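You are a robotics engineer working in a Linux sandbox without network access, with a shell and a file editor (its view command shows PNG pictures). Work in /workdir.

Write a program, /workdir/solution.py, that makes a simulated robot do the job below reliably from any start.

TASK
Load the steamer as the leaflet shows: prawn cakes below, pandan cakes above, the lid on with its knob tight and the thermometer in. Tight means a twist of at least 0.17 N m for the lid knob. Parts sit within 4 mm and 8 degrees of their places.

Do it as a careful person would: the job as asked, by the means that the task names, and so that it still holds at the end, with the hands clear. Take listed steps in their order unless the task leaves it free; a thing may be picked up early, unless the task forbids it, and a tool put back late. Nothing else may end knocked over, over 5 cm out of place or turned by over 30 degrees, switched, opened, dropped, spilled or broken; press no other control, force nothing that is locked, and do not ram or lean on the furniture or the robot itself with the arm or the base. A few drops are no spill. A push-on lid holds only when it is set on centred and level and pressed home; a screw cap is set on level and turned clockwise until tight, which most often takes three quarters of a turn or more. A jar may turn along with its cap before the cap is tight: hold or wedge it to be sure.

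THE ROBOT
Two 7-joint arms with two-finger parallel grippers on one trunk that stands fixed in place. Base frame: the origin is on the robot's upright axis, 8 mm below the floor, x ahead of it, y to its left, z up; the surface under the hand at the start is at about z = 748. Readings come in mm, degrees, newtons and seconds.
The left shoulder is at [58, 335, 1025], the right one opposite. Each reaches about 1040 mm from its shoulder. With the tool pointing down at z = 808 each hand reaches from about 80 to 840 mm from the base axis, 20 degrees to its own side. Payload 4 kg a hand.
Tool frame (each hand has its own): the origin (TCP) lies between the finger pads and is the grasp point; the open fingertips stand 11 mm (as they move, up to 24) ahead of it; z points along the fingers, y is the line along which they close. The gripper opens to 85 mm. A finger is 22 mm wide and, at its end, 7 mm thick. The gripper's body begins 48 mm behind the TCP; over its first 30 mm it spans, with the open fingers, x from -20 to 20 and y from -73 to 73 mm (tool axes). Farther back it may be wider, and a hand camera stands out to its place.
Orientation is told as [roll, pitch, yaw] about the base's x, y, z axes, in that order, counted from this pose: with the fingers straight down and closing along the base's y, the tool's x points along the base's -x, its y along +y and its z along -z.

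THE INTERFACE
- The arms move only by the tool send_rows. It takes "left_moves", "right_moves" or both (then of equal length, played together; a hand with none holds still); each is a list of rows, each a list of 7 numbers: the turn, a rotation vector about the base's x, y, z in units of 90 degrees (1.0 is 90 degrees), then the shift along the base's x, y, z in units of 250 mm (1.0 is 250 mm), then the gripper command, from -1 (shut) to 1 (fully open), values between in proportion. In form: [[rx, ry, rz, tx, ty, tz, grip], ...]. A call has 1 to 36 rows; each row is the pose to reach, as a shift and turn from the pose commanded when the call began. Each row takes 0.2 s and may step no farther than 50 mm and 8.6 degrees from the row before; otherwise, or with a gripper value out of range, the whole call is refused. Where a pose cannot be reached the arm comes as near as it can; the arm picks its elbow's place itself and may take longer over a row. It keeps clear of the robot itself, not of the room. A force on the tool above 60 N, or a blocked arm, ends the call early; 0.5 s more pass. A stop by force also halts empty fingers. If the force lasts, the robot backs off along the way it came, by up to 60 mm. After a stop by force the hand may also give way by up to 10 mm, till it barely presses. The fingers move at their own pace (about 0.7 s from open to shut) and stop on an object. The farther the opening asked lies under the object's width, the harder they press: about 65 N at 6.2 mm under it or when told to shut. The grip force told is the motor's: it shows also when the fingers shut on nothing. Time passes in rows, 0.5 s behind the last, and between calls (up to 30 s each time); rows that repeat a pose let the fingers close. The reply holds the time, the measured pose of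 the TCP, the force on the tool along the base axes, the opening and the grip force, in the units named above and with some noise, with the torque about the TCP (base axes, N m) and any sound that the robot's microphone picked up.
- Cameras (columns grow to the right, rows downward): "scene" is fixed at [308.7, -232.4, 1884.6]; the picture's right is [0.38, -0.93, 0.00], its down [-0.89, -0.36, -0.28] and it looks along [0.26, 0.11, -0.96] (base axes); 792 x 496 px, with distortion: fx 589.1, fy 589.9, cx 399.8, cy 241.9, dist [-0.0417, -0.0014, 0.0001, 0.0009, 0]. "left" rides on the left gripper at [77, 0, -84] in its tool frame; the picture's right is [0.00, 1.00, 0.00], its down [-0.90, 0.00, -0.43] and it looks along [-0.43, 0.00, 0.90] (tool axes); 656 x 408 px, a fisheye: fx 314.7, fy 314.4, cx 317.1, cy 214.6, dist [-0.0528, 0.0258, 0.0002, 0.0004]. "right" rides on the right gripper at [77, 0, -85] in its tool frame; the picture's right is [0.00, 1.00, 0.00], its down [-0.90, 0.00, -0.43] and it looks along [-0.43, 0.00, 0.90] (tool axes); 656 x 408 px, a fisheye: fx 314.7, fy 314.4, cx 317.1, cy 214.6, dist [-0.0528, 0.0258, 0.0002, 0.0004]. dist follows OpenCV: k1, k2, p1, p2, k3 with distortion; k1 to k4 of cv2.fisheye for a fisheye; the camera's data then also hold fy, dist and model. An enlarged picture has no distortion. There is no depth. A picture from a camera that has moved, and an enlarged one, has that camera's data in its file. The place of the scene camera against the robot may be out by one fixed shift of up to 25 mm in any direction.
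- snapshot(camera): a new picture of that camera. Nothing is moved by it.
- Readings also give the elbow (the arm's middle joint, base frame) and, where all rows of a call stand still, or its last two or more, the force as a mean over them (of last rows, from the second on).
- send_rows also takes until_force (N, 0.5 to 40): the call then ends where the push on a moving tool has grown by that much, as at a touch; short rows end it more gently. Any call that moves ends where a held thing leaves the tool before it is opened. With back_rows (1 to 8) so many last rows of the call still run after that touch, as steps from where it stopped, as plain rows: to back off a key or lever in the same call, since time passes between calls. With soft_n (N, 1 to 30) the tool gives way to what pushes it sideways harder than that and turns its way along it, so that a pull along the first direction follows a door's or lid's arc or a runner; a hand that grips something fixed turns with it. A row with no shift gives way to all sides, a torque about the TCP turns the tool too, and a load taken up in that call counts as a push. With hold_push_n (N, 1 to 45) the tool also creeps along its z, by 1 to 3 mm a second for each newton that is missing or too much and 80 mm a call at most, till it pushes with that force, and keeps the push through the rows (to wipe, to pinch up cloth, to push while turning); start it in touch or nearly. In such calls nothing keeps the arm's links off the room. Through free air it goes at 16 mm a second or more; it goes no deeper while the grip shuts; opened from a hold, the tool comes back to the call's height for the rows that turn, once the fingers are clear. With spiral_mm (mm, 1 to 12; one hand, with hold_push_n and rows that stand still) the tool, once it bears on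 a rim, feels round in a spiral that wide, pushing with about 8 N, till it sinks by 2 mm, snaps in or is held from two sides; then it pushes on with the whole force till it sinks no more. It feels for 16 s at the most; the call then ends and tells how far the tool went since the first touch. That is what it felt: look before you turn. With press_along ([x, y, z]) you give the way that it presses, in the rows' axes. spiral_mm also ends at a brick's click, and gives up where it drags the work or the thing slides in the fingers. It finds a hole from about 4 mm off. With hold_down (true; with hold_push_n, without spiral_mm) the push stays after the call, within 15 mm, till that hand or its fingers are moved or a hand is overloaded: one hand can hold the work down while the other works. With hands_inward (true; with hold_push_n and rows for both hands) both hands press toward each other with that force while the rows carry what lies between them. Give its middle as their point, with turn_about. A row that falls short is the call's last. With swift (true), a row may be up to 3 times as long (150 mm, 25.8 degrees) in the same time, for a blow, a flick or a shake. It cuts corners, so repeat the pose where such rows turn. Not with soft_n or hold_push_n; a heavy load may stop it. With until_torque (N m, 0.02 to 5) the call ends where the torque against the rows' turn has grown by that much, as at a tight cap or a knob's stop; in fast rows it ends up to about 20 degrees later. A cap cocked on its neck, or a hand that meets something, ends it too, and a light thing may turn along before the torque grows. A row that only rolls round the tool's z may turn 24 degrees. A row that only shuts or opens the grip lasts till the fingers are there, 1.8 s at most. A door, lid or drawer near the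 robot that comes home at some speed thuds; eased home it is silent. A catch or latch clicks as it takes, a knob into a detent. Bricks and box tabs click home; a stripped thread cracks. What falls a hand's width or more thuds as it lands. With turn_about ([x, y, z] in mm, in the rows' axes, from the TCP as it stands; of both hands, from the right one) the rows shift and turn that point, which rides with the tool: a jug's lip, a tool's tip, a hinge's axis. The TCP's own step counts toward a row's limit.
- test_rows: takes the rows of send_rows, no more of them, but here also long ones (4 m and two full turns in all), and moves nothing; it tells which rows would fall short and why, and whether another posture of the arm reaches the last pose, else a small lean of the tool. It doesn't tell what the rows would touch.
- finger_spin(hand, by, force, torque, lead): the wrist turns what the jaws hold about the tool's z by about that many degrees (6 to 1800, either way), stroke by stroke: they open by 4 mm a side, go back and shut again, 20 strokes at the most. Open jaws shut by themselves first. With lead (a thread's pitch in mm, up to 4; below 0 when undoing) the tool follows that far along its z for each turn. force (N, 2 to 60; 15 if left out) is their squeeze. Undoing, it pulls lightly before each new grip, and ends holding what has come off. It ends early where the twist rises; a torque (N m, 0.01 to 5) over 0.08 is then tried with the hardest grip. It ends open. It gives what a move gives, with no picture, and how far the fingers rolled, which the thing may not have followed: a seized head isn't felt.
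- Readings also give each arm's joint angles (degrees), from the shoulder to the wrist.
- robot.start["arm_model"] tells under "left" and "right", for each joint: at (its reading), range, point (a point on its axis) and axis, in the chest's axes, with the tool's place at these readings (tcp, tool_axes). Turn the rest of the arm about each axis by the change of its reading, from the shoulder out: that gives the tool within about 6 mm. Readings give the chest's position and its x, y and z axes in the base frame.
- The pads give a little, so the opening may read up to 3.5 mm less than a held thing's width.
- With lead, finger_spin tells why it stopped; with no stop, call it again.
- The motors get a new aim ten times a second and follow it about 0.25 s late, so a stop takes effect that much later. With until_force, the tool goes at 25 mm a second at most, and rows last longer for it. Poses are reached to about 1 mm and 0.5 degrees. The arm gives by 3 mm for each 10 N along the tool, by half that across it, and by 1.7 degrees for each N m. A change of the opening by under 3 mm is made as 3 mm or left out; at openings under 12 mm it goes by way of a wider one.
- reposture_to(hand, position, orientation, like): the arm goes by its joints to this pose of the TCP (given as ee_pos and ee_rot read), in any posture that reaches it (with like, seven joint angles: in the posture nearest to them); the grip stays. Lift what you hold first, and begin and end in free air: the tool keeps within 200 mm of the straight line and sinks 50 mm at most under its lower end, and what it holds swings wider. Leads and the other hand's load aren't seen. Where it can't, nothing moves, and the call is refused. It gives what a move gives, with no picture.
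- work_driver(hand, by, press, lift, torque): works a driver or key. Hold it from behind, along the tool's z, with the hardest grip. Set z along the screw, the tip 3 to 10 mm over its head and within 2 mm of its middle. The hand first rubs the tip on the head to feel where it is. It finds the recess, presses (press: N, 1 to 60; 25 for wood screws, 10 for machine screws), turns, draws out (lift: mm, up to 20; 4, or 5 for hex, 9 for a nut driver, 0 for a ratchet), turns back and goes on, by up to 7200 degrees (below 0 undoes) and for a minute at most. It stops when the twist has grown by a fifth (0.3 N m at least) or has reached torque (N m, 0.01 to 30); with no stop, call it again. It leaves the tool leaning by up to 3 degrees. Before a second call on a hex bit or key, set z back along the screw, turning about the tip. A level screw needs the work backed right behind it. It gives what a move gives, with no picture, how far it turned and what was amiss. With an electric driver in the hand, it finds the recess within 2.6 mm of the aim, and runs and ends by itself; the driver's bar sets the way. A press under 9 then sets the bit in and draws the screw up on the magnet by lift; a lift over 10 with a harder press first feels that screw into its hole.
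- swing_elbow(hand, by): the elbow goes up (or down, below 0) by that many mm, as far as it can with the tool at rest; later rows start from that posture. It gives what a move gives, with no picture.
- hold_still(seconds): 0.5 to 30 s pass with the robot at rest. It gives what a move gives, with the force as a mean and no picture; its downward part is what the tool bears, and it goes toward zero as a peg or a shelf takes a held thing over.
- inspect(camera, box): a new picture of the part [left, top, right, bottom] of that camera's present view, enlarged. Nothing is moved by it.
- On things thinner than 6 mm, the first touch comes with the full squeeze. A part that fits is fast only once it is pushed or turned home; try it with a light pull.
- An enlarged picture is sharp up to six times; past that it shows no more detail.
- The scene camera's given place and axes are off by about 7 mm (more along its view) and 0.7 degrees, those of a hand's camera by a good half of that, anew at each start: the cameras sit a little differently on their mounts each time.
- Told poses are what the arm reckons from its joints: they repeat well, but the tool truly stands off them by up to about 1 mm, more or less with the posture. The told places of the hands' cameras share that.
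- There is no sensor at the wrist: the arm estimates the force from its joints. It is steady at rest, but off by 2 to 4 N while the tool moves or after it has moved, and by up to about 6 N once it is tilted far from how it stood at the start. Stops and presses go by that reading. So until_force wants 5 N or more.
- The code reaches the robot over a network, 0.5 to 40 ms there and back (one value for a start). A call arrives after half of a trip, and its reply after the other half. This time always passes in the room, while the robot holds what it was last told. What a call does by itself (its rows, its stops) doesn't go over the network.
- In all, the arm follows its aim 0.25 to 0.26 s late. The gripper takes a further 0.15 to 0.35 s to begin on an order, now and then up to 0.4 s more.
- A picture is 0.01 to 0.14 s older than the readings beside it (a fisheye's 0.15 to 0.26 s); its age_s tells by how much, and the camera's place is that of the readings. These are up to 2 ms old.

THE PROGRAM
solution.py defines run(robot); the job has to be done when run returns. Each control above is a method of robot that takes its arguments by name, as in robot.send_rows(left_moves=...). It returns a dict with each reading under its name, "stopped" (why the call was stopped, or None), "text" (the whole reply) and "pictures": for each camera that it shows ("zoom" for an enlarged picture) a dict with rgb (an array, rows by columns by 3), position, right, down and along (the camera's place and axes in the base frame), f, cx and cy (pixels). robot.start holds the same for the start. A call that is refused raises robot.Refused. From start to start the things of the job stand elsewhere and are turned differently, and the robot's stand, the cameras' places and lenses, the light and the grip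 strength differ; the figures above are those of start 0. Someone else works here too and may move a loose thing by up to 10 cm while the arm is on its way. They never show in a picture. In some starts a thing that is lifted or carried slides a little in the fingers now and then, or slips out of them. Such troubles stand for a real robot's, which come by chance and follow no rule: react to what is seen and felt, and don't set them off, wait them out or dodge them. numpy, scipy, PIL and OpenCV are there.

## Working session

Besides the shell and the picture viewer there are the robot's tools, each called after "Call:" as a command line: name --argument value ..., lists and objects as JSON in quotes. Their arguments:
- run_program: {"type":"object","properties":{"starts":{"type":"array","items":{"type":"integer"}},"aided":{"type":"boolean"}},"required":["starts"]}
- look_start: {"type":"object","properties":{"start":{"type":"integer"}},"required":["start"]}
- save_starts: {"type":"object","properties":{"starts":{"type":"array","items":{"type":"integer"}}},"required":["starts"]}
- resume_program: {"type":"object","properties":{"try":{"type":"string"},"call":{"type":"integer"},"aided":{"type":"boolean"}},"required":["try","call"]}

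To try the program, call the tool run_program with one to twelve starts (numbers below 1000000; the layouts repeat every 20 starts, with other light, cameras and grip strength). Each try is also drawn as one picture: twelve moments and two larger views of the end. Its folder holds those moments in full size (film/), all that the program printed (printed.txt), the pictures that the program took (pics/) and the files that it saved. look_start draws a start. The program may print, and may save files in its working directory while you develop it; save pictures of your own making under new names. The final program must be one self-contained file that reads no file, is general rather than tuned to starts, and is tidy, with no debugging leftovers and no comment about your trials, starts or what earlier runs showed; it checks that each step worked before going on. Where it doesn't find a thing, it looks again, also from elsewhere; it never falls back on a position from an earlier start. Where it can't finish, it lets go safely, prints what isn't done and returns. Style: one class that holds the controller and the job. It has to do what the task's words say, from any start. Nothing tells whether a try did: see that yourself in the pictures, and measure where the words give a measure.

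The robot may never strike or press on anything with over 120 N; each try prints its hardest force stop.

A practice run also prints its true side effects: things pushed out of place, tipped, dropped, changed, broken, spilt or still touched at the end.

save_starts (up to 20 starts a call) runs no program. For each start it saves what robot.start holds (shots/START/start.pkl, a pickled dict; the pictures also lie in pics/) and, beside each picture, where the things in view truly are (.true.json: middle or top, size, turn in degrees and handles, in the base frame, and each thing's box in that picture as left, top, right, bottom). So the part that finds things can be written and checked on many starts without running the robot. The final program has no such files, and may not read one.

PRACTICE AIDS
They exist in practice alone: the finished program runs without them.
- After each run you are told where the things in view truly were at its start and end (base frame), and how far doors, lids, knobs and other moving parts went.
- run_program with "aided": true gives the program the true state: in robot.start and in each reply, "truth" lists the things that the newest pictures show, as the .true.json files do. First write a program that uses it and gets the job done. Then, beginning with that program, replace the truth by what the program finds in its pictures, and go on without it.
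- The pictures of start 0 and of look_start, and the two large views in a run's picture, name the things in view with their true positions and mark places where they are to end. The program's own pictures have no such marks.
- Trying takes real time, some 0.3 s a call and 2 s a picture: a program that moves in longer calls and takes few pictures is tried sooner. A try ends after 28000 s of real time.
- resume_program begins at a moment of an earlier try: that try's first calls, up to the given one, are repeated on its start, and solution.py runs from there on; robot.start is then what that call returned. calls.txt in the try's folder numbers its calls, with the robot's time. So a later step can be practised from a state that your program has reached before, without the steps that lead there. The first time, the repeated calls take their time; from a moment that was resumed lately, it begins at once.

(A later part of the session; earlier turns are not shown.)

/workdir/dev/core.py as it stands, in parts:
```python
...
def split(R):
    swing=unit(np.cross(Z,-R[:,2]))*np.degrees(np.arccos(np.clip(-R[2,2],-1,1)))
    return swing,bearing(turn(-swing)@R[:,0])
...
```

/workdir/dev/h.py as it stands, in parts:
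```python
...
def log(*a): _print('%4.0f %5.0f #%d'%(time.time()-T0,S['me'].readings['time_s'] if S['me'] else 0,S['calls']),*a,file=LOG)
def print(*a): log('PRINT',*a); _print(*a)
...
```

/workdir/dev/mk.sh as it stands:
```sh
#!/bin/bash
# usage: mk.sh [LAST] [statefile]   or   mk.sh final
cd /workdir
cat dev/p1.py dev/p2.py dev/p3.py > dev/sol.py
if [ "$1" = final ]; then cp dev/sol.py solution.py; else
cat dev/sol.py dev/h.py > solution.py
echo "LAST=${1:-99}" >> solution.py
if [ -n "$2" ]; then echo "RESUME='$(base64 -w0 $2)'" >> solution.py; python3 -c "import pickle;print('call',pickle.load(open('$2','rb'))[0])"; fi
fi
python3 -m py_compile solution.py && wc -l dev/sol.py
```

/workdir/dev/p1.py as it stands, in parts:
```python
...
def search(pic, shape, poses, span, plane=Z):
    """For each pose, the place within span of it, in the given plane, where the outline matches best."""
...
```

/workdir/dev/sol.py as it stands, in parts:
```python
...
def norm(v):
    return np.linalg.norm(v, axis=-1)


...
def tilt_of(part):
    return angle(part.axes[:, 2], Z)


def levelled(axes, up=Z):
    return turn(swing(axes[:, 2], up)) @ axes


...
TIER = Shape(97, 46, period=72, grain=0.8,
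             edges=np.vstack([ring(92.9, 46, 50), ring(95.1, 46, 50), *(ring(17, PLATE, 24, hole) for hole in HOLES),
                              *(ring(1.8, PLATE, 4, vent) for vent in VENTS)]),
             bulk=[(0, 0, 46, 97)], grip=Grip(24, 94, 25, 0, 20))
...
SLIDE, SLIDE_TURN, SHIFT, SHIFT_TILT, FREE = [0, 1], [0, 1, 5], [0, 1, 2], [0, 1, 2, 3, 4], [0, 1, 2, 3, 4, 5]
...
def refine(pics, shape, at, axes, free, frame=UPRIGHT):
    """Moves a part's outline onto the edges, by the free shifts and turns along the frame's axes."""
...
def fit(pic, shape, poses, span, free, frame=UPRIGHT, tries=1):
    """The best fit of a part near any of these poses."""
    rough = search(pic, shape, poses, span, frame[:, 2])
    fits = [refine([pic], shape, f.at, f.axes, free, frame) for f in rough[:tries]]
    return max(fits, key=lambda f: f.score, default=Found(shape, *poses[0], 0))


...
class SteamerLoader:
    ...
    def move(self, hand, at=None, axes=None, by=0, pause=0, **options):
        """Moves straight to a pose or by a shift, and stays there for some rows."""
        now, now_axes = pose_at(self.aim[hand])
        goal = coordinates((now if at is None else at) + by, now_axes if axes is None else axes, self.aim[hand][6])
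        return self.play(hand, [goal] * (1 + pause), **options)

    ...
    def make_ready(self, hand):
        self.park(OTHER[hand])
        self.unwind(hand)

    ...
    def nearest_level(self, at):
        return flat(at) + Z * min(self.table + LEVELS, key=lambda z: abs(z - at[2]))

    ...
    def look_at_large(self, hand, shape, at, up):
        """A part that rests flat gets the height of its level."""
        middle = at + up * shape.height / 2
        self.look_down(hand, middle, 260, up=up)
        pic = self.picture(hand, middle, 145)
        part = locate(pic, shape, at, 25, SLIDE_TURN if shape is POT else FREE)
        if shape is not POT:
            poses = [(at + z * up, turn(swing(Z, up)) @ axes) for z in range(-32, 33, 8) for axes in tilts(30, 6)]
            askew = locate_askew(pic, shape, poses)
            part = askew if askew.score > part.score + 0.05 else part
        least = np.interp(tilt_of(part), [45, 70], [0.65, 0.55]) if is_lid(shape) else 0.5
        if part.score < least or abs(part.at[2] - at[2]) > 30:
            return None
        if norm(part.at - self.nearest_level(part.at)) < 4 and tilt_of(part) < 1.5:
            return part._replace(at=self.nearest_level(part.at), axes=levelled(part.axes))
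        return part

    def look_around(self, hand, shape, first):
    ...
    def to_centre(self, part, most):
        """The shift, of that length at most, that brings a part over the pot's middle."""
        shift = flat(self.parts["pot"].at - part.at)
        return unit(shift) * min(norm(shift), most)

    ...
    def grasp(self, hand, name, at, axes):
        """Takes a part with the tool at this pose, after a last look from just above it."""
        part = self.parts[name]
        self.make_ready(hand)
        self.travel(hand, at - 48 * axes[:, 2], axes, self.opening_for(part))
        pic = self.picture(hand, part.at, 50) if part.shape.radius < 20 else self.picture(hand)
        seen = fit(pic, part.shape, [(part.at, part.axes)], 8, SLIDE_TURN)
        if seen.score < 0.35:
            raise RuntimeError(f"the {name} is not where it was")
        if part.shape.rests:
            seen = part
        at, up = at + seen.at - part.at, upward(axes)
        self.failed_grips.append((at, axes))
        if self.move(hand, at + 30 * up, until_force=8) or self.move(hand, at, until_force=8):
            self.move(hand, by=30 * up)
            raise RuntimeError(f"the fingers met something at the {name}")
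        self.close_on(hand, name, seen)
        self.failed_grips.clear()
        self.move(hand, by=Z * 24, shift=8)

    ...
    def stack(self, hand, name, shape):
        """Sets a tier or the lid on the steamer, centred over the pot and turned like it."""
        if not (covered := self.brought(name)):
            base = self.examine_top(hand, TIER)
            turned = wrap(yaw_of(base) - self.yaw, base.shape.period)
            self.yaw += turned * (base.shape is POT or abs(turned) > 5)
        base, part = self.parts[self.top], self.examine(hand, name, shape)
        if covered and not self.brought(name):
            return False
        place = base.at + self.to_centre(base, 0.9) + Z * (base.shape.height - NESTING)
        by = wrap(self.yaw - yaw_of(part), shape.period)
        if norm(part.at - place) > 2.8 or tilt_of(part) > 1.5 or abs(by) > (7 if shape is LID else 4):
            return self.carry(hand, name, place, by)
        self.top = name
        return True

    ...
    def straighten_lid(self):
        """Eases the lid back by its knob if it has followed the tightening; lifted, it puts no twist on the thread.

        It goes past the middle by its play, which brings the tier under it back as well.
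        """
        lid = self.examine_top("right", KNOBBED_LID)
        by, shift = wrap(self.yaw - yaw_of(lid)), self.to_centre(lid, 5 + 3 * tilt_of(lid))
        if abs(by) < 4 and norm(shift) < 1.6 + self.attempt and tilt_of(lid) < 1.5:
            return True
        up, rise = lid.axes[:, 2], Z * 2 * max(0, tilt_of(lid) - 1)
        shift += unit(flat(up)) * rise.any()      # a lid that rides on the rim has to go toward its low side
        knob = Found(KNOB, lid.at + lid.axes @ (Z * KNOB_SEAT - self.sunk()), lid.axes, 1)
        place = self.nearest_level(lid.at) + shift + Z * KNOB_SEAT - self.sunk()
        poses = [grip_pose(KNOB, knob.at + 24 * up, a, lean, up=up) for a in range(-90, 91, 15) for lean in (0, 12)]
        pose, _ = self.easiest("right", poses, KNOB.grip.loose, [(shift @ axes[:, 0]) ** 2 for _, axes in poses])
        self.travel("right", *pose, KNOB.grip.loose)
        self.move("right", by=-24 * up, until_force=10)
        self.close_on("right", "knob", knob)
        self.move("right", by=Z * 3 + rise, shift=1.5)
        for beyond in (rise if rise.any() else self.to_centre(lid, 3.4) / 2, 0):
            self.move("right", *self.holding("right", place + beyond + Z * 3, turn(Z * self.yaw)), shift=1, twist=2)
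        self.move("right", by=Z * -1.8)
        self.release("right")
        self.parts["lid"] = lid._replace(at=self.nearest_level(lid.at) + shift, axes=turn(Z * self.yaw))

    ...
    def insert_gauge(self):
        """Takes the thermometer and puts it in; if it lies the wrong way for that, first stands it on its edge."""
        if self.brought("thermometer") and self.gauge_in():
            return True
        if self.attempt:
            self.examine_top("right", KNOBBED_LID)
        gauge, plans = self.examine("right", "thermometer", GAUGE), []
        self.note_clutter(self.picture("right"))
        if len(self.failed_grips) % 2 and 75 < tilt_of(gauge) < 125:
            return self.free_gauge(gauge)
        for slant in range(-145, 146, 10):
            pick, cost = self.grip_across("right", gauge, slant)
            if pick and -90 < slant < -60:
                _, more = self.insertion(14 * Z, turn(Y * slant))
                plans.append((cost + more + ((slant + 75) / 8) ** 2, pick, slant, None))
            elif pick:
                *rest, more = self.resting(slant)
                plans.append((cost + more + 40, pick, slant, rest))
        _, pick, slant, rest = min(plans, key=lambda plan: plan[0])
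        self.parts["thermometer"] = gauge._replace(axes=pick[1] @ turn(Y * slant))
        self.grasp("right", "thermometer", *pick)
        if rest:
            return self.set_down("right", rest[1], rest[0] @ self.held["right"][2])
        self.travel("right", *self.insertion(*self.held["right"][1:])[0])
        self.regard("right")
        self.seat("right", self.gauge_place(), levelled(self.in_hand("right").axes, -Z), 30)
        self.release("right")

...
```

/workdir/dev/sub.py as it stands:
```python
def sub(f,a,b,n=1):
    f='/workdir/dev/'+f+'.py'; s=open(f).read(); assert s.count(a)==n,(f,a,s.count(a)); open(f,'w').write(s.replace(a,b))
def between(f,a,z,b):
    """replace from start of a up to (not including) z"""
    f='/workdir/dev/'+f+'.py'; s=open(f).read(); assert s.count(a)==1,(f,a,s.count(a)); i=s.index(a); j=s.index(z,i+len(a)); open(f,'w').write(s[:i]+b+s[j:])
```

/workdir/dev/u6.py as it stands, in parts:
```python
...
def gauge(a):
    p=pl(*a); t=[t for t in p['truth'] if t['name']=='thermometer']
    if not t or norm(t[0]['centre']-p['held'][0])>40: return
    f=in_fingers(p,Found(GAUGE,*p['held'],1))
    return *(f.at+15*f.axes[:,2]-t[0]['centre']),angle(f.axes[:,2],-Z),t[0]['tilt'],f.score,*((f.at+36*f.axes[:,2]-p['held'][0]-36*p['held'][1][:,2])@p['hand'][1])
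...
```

```bash
cd /workdir/dev; export OMP_NUM_THREADS=1; cat > ed.py <<'E'
from sub import *
sub('p3','''        if norm(part.at - self.nearest_level(part.at)) < 4 and tilt_of(part) < 1.5:
            return part._replace(at=self.nearest_level(part.at), axes=levelled(part.axes))
        return part
''','''        level = refine([pic], shape, self.nearest_level(part.at), levelled(part.axes), SLIDE_TURN)
        nearly = abs(part.at[2] - level.at[2]) < 4 and tilt_of(part) < 1.5
        return level if nearly or level.score > part.score - 0.07 else part
''')
sub('p3','''        part = self.parts[name]
        self.make_ready(hand)
''','''        part = self.parts[name]
        self.failed_grips.append((at, axes))
        self.make_ready(hand)
''')
sub('p3','''        self.failed_grips.append((at, axes))
        if self.move(''','''        if self.move(''')
sub('p3','''seen = fit(pic, part.shape, [(part.at, part.axes)], 8, SLIDE_TURN)
        if seen.score < 0.35''','''seen = fit(pic, part.shape, [(part.at, part.axes)], 8, SLIDE)
        if seen.score < 0.35''')
sub('p3','''        if len(self.failed_grips) % 2 and 75 < tilt_of(gauge) < 125:
''','''        if sum(norm(at - gauge.at) < 45 for at, _ in self.failed_grips) % 2 and 75 < tilt_of(gauge) < 125:
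''')
sub('p3','self.to_centre(base, 0.9)','self.to_centre(base, 0.9 * (shape is TIER))')
sub('p3','norm(shift) < 1.6 + self.attempt','norm(shift) < 2.4 + self.attempt')
E
python3 ed.py; ./mk.sh; awk 'length>120' sol.py; for r in 507 8 207 237 247; do echo $r; grep -A12 "fit grasp ?" ../runs/074_start$r/log.txt | cut -c1-150 | grep -v PIC | grep -E "grasp|set_open|set_down"; awk '/fit grasp \?/{f=1} f&&/locate look_at_small/{print; exit}' ../runs/074_start$r/log.txt | cut -c1-150; done; grep -h "fit grasp steamer" ../runs/07[34]*/log.txt ../runs/064*/log.txt | awk '{print $7, $(NF-2)}' | sort | awk '{a[$1]=a[$1]" "$2} END{for(k in a) print k,a[k]}'
```

```text
1592 dev/sol.py
507
 752   551 #282     fit grasp ? [ 657.8 -414.6  761.6] yaw 126.0 tilt 90.0 score 0.60
 753   552 #283 r move<grasp [ 645.7 -398.5  809.7] h-54 l0 e [-0.   0.2 -0.9] 0.1 F [-0.3 -0.8  0.7] M0.07 o 11.7 0.1 j [  4  52  21  73 -20  59 -34]
 753   554 #284 r move<grasp [ 646.2 -398.2  780. ] h-54 l0 e [ 0.5  0.5 -0.6] 0.1 F [-0.1 -0.2  0.1] M0.04 o 11.7 0.0 j [  4  54  21  74 -20  55 -33]
 754   555 #285 r move<set_opening [ 646.2 -398.1  780. ] h-54 l0 e [ 0.5  0.6 -0.6] 0.1 F [0.  0.  0.4] M0.02 o 3.5 56.9 j [  4  54  21  74 -20  55 -
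 755   556 #286 r move<grasp [ 645.7 -398.7  803.9] h-54 l0 e [-0.  -0.  -0.7] 0.0 F [-0.5 -0.1  0.5] M-0.15 o 3.5 57.1 j [  4  52  21  73 -20  58 -34
 758   559 #287 r travel<set_down [ 646.5 -235.8  809.4] h6 l0 e [ 0.3  0.3 -0.6] 0.2 F [-1.6 -0.2 -0.1] M-0.13 o 3.5 57.3 j [12 51  7 71 -6 58  2]  
 759   561 #288 r move<set_down [ 646.7 -236.   787.5] h6 l0 e [ 0.5  0.1 -0.5] 0.2 F [-0.9 -0.1  0.2] M0.12 o 3.5 56.7 j [12 53  6 72 -6 55  2]  
 760   562 #289 r move<set_down [ 647.6 -235.8  780.1] h6 l0 e [1.4 0.3 2.1] 0.3 F [-0.9 -0.1  4.5] M0.07 o 3.5 57.2 j [12 54  6 72 -6 54  2]  
 761   564 #290 r move<set_opening [ 646.7 -236.1  777.4] h6 l0 e [ 0.5 -0.  -0.6] 0.4 F [-0.4 -0.7  0.3] M-0.06 o 14.0 0.1 j [12 54  6 73 -6 54  2]  
 773   575 #295     locate look_at_small thermometer [ 668.  -233.2  761.6] yaw -174.3 tilt 90.0 score 0.72 ERR [-0.9  0.3  0.6] yaw 0.0 ttilt 90
8
 645   527 #268     fit grasp ? [ 616.9 -511.5  756.9] yaw 59.2 tilt 90.0 score 0.81
 646   529 #269 r move<grasp [ 626.7 -494.   806.1] h60 l0 e [0.2 0.4 0.2] 0.3 F [-0.5  0.1 -0.4] M0.07 o 11.6 0.0 j [-17  51   0  72   0  56  77]  
 647   530 #270 r move<grasp [ 626.5 -493.8  775.5] h60 l0 e [-0.   0.6 -0.4] 0.3 F [-1.1  0.2 -0.7] M0.16 o 11.6 0.0 j [-17  54   0  74   0  53  76] 
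 648   532 #271 r move<set_opening [ 626.5 -493.8  775.3] h60 l0 e [-0.   0.6 -0.6] 0.3 F [-1.3  0.2 -0.6] M0.16 o 3.6 71.2 j [-17  54   0  74   0  53
 649   533 #272 r move<grasp [ 627.4 -494.   800.4] h60 l0 e [0.9 0.4 0.5] 0.3 F [-0.8  0.9 -0.9] M-0.04 o 3.6 71.1 j [-17  52  -1  72   0  56  76]  
 651   536 #273 r travel<set_down [ 625.9 -334.3  805.3] h0 l0 e [0.2 0.3 0. ] 0.3 F [-1.7  0.9  1.4] M0.00 o 3.6 70.6 j [  8  48  15  80 -14  53  12]
 653   537 #274 r move<set_down [ 625.8 -334.2  782.7] h0 l0 e [ 0.1  0.4 -0.6] 0.4 F [-2.   0.4 -0.3] M0.25 o 3.6 70.6 j [  7  50  15  80 -15  50  12
 654   539 #275 r move<set_down [ 626.1 -334.4  775.3] h0 l0 e [0.4 0.2 2. ] 0.3 F [-2.3  0.5  4. ] M0.13 o 3.6 70.7 j [  7  51  14  80 -15  50  12]  
 655   540 #276 r move<set_opening [ 626.  -334.4  775.3] h0 l0 e [0.3 0.2 2. ] 0.4 F [-1.3  0.4  0.4] M0.13 o 14.0 0.0 j [  7  51  14  80 -15  50  12
 675   552 #281     locate look_at_small thermometer [ 605.4 -332.6  756.9] yaw 0.1 tilt 90.0 score 0.78 ERR [0.4 0.4 0.9] yaw 0.0 ttilt 90
207
 709   557 #280     fit grasp ? [ 664.6 -408.9  761. ] yaw 127.7 tilt 90.0 score 0.77
 710   558 #281 r move<grasp [ 652.4 -392.6  809.2] h-52 l0 e [ 0.2 -0.1 -0.8] 0.3 F [-0.7 -1.1  0.5] M0.08 o 12.0 0.2 j [  4  52  21  71 -19  60 -33]
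 711   560 #282 r move<grasp [ 652.7 -392.6  779.3] h-52 l0 e [ 0.5 -0.1 -0.7] 0.3 F [-1.  -0.2  1.1] M0.01 o 12.0 0.0 j [  4  55  20  72 -19  56 -33]
 712   561 #283 r move<set_opening [ 652.7 -392.6  779.2] h-52 l0 e [ 0.5 -0.1 -0.8] 0.3 F [-1.1 -0.2  1.1] M0.02 o 4.1 50.2 j [  4  55  20  72 -19  5
 713   562 #284 r move<grasp [ 652.3 -392.6  803.9] h-52 l0 e [ 0.1 -0.1 -0.1] 0.3 F [-0.3 -0.9 -2.1] M-0.29 o 4.1 50.3 j [  4  53  20  71 -19  59 -33
 715   565 #285 r travel<set_down [ 690.7 -157.6  808.1] h20 l0 e [ 0.1  0.1 -1.1] 0.2 F [0.4 0.6 0.2] M-0.12 o 4.1 50.0 j [17 60  6 53 -6 68  8]  
 716   567 #286 r move<set_down [ 690.7 -157.8  786. ] h20 l0 e [ 0.1 -0.1 -1.2] 0.5 F [-0.1 -0.2 -0.4] M0.01 o 4.1 50.2 j [17 61  6 54 -6 65  8]  
 718   569 #287 r move<set_down [ 691.4 -157.2  779.2] h20 l0 e [0.8 0.5 2. ] 0.4 F [ 0.7 -0.6  0.7] M-0.06 o 4.1 49.9 j [17 62  6 54 -6 65  8] stoppe
 719   570 #288 r move<set_opening [ 691.  -157.3  779.1] h20 l0 e [-0.4 -0.1 -0.1] 0.0 F [0.5 0.2 0.5] M-0.13 o 13.9 0.1 j [17 62  6 54 -6 65  8]  
 734   582 #293     locate look_at_small thermometer [ 709. -150.  761.] yaw -159.7 tilt 90.0 score 0.74 ERR [-0.   0.7  0. ] yaw 0.0 ttilt 90
237
 615   492 #257     fit grasp ? [ 678.  -552.4  753.5] yaw 154.4 tilt 118.0 score 0.69
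 616   493 #258 r move<grasp [ 702.1 -564.1  793.2] h-24 l0 e [0.3 0.5 0.1] 0.1 F [-0.5  0.  -0.9] M0.07 o 11.6 0.1 j [-15  66  16  42 -15  73   3]  
 617   495 #259 r move<grasp [ 702.2 -564.4  763.2] h-24 l0 e [0.4 0.2 0.1] 0.1 F [0.2 0.3 0.1] M0.06 o 11.6 0.1 j [-15  68  16  44 -16  70   3]  
 618   496 #260 r move<set_opening [ 702.2 -564.5  763.6] h-24 l0 e [0.4 0.1 0.5] 0.5 F [0.4 0.6 0.2] M0.01 o 4.1 45.6 j [-15  68  16  44 -16  70   3]
 619   497 #261 r move<grasp [ 701.8 -564.3  788. ] h-24 l0 e [-0.   0.3  0.9] 0.5 F [ 0.5 -0.5  0.4] M0.08 o 4.1 45.9 j [-15  66  16  43 -15  72   2]
 621   500 #262 r travel<set_down [ 517.1 -457.6  793.9] h-12 l0 e [-0.1  0.4  0.3] 0.2 F [-1.7 -1.   0.5] M0.08 o 4.1 44.9 j [ -7  41  13 100 -13  40
 623   501 #263 r move<set_down [ 517.4 -457.7  771.8] h-12 l0 e [0.2 0.3 0.2] 0.2 F [ 0.3 -0.3  0. ] M0.15 o 4.1 45.9 j [ -8  43  12 101 -13  37  15]
 624   503 #264 r move<set_down [ 518.3 -457.8  763.7] h-12 l0 e [1.1 0.2 2.1] 0.3 F [-1.6 -0.6  3.9] M0.16 o 4.1 45.1 j [ -8  44  12 101 -14  36  15]
 625   504 #265 r move<set_opening [ 517.1 -457.9  761.5] h-12 l0 e [-0.1  0.1 -0.1] 0.3 F [-0.6  0.5 -0.7] M0.14 o 13.9 0.0 j [ -8  44  12 101 -14  3
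 645   518 #270     locate look_at_small thermometer [ 491.4 -452.1  753.5] yaw 166.6 tilt 62.0 score 0.83 ERR [-0.7 -0.1  0.4] yaw 0.0 ttilt 62
247
 619   496 #256     fit grasp ? [ 656.6 -398.1  762.5] yaw -55.6 tilt 118.0 score 0.83
 619   497 #257 r move<grasp [ 642.  -375.7  801.3] h-56 l0 e [ 0.5  0.3 -0.8] 0.2 F [-0.6 -1.   0.5] M0.03 o 12.0 0.3 j [  6  52  21  75 -19  57 -38]
 620   499 #258 r move<grasp [ 641.7 -375.8  771. ] h-56 l0 e [ 0.2  0.2 -1.1] 0.2 F [-0.3  0.1  0.8] M0.07 o 12.0 0.1 j [  6  54  20  76 -20  54 -37]
 621   501 #259 r move<set_opening [ 641.7 -375.8  771.3] h-56 l0 e [ 0.2  0.2 -0.8] 0.2 F [-0.3  0.   0.8] M0.09 o 4.0 89.7 j [  6  54  20  76 -20  5
 622   502 #260 r move<grasp [ 641.6 -376.2  796. ] h-56 l0 e [ 0.1 -0.2 -0.1] 0.3 F [-0.4 -1.3 -0.6] M-0.04 o 4.0 89.4 j [  6  52  21  75 -19  56 -38
 625   504 #261 r travel<set_down [ 446.3 -398.3  800.6] h-8 l0 e [-0.3 -0.3 -0.7] 0.2 F [ 0.9 -0.5 -0.1] M0.00 o 4.0 89.2 j [ -4  33   8 116  -9  31 
 626   506 #262 r move<set_down [ 447.1 -398.1  778.5] h-8 l0 e [ 0.5 -0.1 -0.8] 0.2 F [0.2 0.1 0. ] M0.00 o 4.0 89.7 j [ -5  36   7 117  -9  28  12] 
 628   508 #263 r move<set_down [ 447.4 -398.1  771. ] h-8 l0 e [ 0.8 -0.1  1.7] 0.2 F [-0.4  0.4  0.8] M0.00 o 4.0 89.6 j [ -5  37   7 117 -10  26  1
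 629   509 #264 r move<set_opening [ 447.4 -398.1  771. ] h-8 l0 e [0. 0. 0.] 0.0 F [-0.4  0.4  0.6] M0.01 o 14.1 0.4 j [ -5  37   7 117 -10  26  12] 
 653   523 #269     locate look_at_small thermometer [ 474.4 -402.3  762.5] yaw -8.4 tilt 62.0 score 0.79 ERR [ 0.3 -0.3  0.4] yaw 0.0 ttilt 62
tier  -0.0 -0.0 -0.1 -0.1 -0.1 -0.1 -0.1 -0.1 -0.1 -0.1 -0.1 -0.1 -0.1 -0.1 -0.2 -0.2 -0.2 -0.2 -0.2 -0.2 -0.4 -0.4 -0.4 -0.5 -0.5 -0.5 -0.5 -0.5 -0.5 -0.5 -0.5 -0.5 -0.6 -0.6 -0.6 -0.7 -0.7 -0.9 -1.0 -1.2 -1.8 0.0 0.0 0.0 0.1 0.1 0.1 0.1 0.1 0.1 0.1 0.2 0.2 0.2 0.2 0.2 0.3 0.3 0.3 0.3 0.4 0.4 0.5 0.5 0.5 0.5 0.6 0.6 0.6 0.6 1.1 1.4 2.3
lid  -0.0 -0.0 -0.1 -0.2 -0.3 -0.4 -1.0 -1.7 -1.8 -1.8 -10.0 -11.0 -11.5 -11.5 -12.0 -12.5 -14.6 -14.9 -15.6 -16.9 -18.4 -18.8 -18.9 -2.0 -2.4 -2.9 -3.6 -5.5 -5.7 -5.9 -6.8 -7.2 -9.7 0.0 0.1 0.4 0.5 0.8 1.2 1.4 1.4 1.5 1.5 1.9 2.0 2.1 2.3 2.3 2.7 4.2 4.5 4.7 7.2
```

```bash
cd /workdir/dev; export OMP_NUM_THREADS=1; cat > g5.py <<'E'
import glob,re,sys,collections,numpy as np
D=collections.defaultdict(list)
for f in sum((glob.glob('/workdir/runs/%s*/log.txt'%a) for a in sys.argv[1:]),[]):
    last={}
    def flush():
        for k,v in last.items(): D[k].append(v)
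        last.clear()
    for l in open(f):
        if ' PIC ' in l: flush(); who=l.split()[-1]
        m=re.search(r'(fit|locate) (\w+) +([a-z ]+?) \[(.*?)\] yaw (\S+) tilt (\S+) score (\S+) ERR \[(.*?)\] yaw (\S+) ttilt (\d+)',l)
        if m and m[2] not in('fit_turned','likely_places','locate_askew','strays_in'):
            e=np.array(m[8].split(),float); k=(m[1][0],m[2],who,m[3].split()[-1][:5]); v=(np.hypot(*e[:2]),abs(e[2]),abs(float(m[9])),float(m[7]),abs(float(m[6])-int(m[10])),f.split('/')[3].replace('_start','/'))
            if v[0]<12 and v[1]<14 and (k not in last or v[3]>last[k][3]): last[k]=v
    flush()
for k in sorted(D):
    v=np.array([x[:5] for x in D[k]]); P=lambda i,q:'/'.join('%.2g'%x for x in np.percentile(v[:,i],q))
    print(' '.join(k),len(v),'xy',P(0,[50,95,100]),'z',P(1,[95,100]),'yaw',P(2,[95,100]),'tilt',P(4,[95,100]),'score',P(3,[0,2,50]),D[k][v[:,3].argmin()][5])
E
python3 g5.py 061 062 063 064 073 074
```

```text
f gauge_in gauge_in therm 8 xy 1.1/1.4/1.5 z 2.6/2.6 yaw 0/0 tilt 0/0 score 0.74/0.75/0.84 074/237
f grasp grasp cake 559 xy 0.86/2/4 z 1.5/8.8 yaw 0/0 tilt 0/8.4 score 0.64/0.75/0.86 063/419
f grasp grasp knob 57 xy 0.73/1.7/2.6 z 1.5/2.2 yaw 0/0 tilt 0/0.3 score 0.61/0.76/0.89 064/414
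f grasp grasp lid 106 xy 0.78/2.8/11 z 1.9/14 yaw 15/19 tilt 2.2/6 score 0.35/0.57/0.83 063/415
f grasp grasp therm 26 xy 1.1/6.2/10 z 1.4/1.5 yaw 0/0 tilt 0/0 score 0.16/0.17/0.76 074/228
f grasp grasp tier 176 xy 0.95/2.2/3.3 z 1.6/3.6 yaw 3.2/14 tilt 0.5/0.9 score 0.69/0.8/0.94 063/406
f in_fingers regard cake 536 xy 0.63/1.5/2.6 z 1.9/2.6 yaw 0/0 tilt 0.6/1.5 score 0.66/0.7/0.8 061/407
f in_fingers regard knob 55 xy 0.91/2.3/2.9 z 4.5/6.1 yaw 0/0 tilt 17/19 score 0.75/0.77/0.85 063/415
f in_fingers regard lid 78 xy 0.97/2.2/12 z 2.6/3.2 yaw 17/21 tilt 1.9/4.9 score 0.53/0.62/0.77 063/415
f in_fingers regard therm 8 xy 0.62/1.4/1.4 z 1.1/1.2 yaw 0/0 tilt 1.5/1.9 score 0.64/0.64/0.75 074/507
f in_fingers regard tier 127 xy 0.8/1.7/2.5 z 2/3 yaw 0.7/1 tilt 0.7/0.9 score 0.67/0.73/0.85 063/414
f knob_offset knob_offset knob 1337 xy 1.3/2.5/4 z 2/2.7 yaw 0/0 tilt 0/2 score 0.5/0.61/0.83 061/411
f knob_on knob_on knob 47 xy 1.4/2.6/3.5 z 2/2.7 yaw 0/0 tilt 0/0 score 0.81/0.83/0.88 073/411
f look_at_small look_at_small cake 29 xy 1.4/2.8/3.4 z 2.6/2.6 yaw 0/0 tilt 9.2/16 score 0.66/0.67/0.84 064/408
f look_at_small look_at_small knob 45 xy 1.1/1.8/4 z 1.5/2.2 yaw 0/0 tilt 0/0.3 score 0.83/0.87/0.94 064/414
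f look_at_small look_at_small therm 44 xy 0.72/2/2.6 z 1.4/1.5 yaw 0/0 tilt 0/0 score 0.33/0.37/0.82 074/228
f look_closely look_closely cake 4 xy 1.1/2/2.1 z 1.1/1.1 yaw 0/0 tilt 8.6/8.8 score 0.79/0.79/0.81 061/403
f look_closely look_closely knob 12 xy 0.84/1.8/1.8 z 1.4/1.5 yaw 0/0 tilt 0/0 score 0.89/0.89/0.94 061/406
f note_cakes look_at_small cake 21 xy 2.1/3.1/5.1 z 1.2/2.2 yaw 0/0 tilt 0/0 score 0.81/0.82/0.9 062/408
f note_cakes look_closely cake 4 xy 1.9/2.4/2.5 z 0.65/0.7 yaw 0/0 tilt 0/0 score 0.87/0.87/0.9 061/409
f note_cakes sweep cake 68 xy 1.7/3.4/5 z 1.5/2.2 yaw 0/0 tilt 0/0 score 0.88/0.89/0.93 064/418
f steady_top carry lid 55 xy 0.64/2.2/2.6 z 1.7/2.2 yaw 1/1.5 tilt 0.3/0.5 score 0.62/0.66/0.72 063/415
f steady_top load_cake tier 1072 xy 0.63/1.4/2.5 z 1.5/2.2 yaw 0.7/0.8 tilt 0/0 score 0.23/0.36/0.64 061/411
f view_tier view_tier tier 532 xy 3.2/5.9/8.6 z 7.6/13 yaw 0.7/1 tilt 0.7/1.2 score 0.69/0.94/0.97 062/406
l look_at_large look_at_large lid 290 xy 0.78/2.4/5.8 z 2.2/4 yaw 1/1.5e+02 tilt 1.3/1.5e+02 score 0/0.81/0.87 064/401
l look_at_large look_at_large pot 116 xy 0.64/1.4/6.8 z 1.4/2.2 yaw 0.7/4.3 tilt 0/0 score 0.45/0.85/0.93 062/402
l look_at_large look_at_large tier 694 xy 0.73/4.4/11 z 5.1/14 yaw 0.8/14 tilt 0.9/59 score 0.16/0.3/0.88 062/400
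l look_at_small look_at_small cake 29 xy 0.86/2.1/2.3 z 2.6/2.6 yaw 0/0 tilt 9.2/16 score 0.74/0.77/0.94 063/419
l look_at_small look_at_small knob 46 xy 0.72/3.2/4.6 z 1.8/2.2 yaw 0/0 tilt 0/59 score 0.43/0.69/0.92 064/414
l look_at_small look_at_small therm 44 xy 0.71/1.7/2.8 z 1.4/1.5 yaw 0/0 tilt 0/0 score 0.53/0.63/0.82 074/228
l look_closely look_closely cake 4 xy 1.3/2.1/2.2 z 1.1/1.1 yaw 0/0 tilt 8.6/8.8 score 0.87/0.87/0.94 061/403
l look_closely look_closely knob 12 xy 0.97/2.3/2.7 z 1.4/1.5 yaw 0/0 tilt 0/0 score 0.81/0.82/0.93 061/408
l look_closely look_closely lid 980 xy 0.72/2/3.1 z 1.7/2.8 yaw 1/3.2 tilt 0.8/3.2 score 0.77/0.81/0.87 061/411
l look_closely look_closely pot 24 xy 0.6/2.4/2.7 z 1.5/1.5 yaw 0.7/1.5 tilt 0/0 score 0.78/0.84/0.94 061/402
l look_closely look_closely tier 130 xy 0.85/4.2/5.5 z 4.5/14 yaw 0.8/0.9 tilt 0.65/0.9 score 0.67/0.68/0.9 061/407
```

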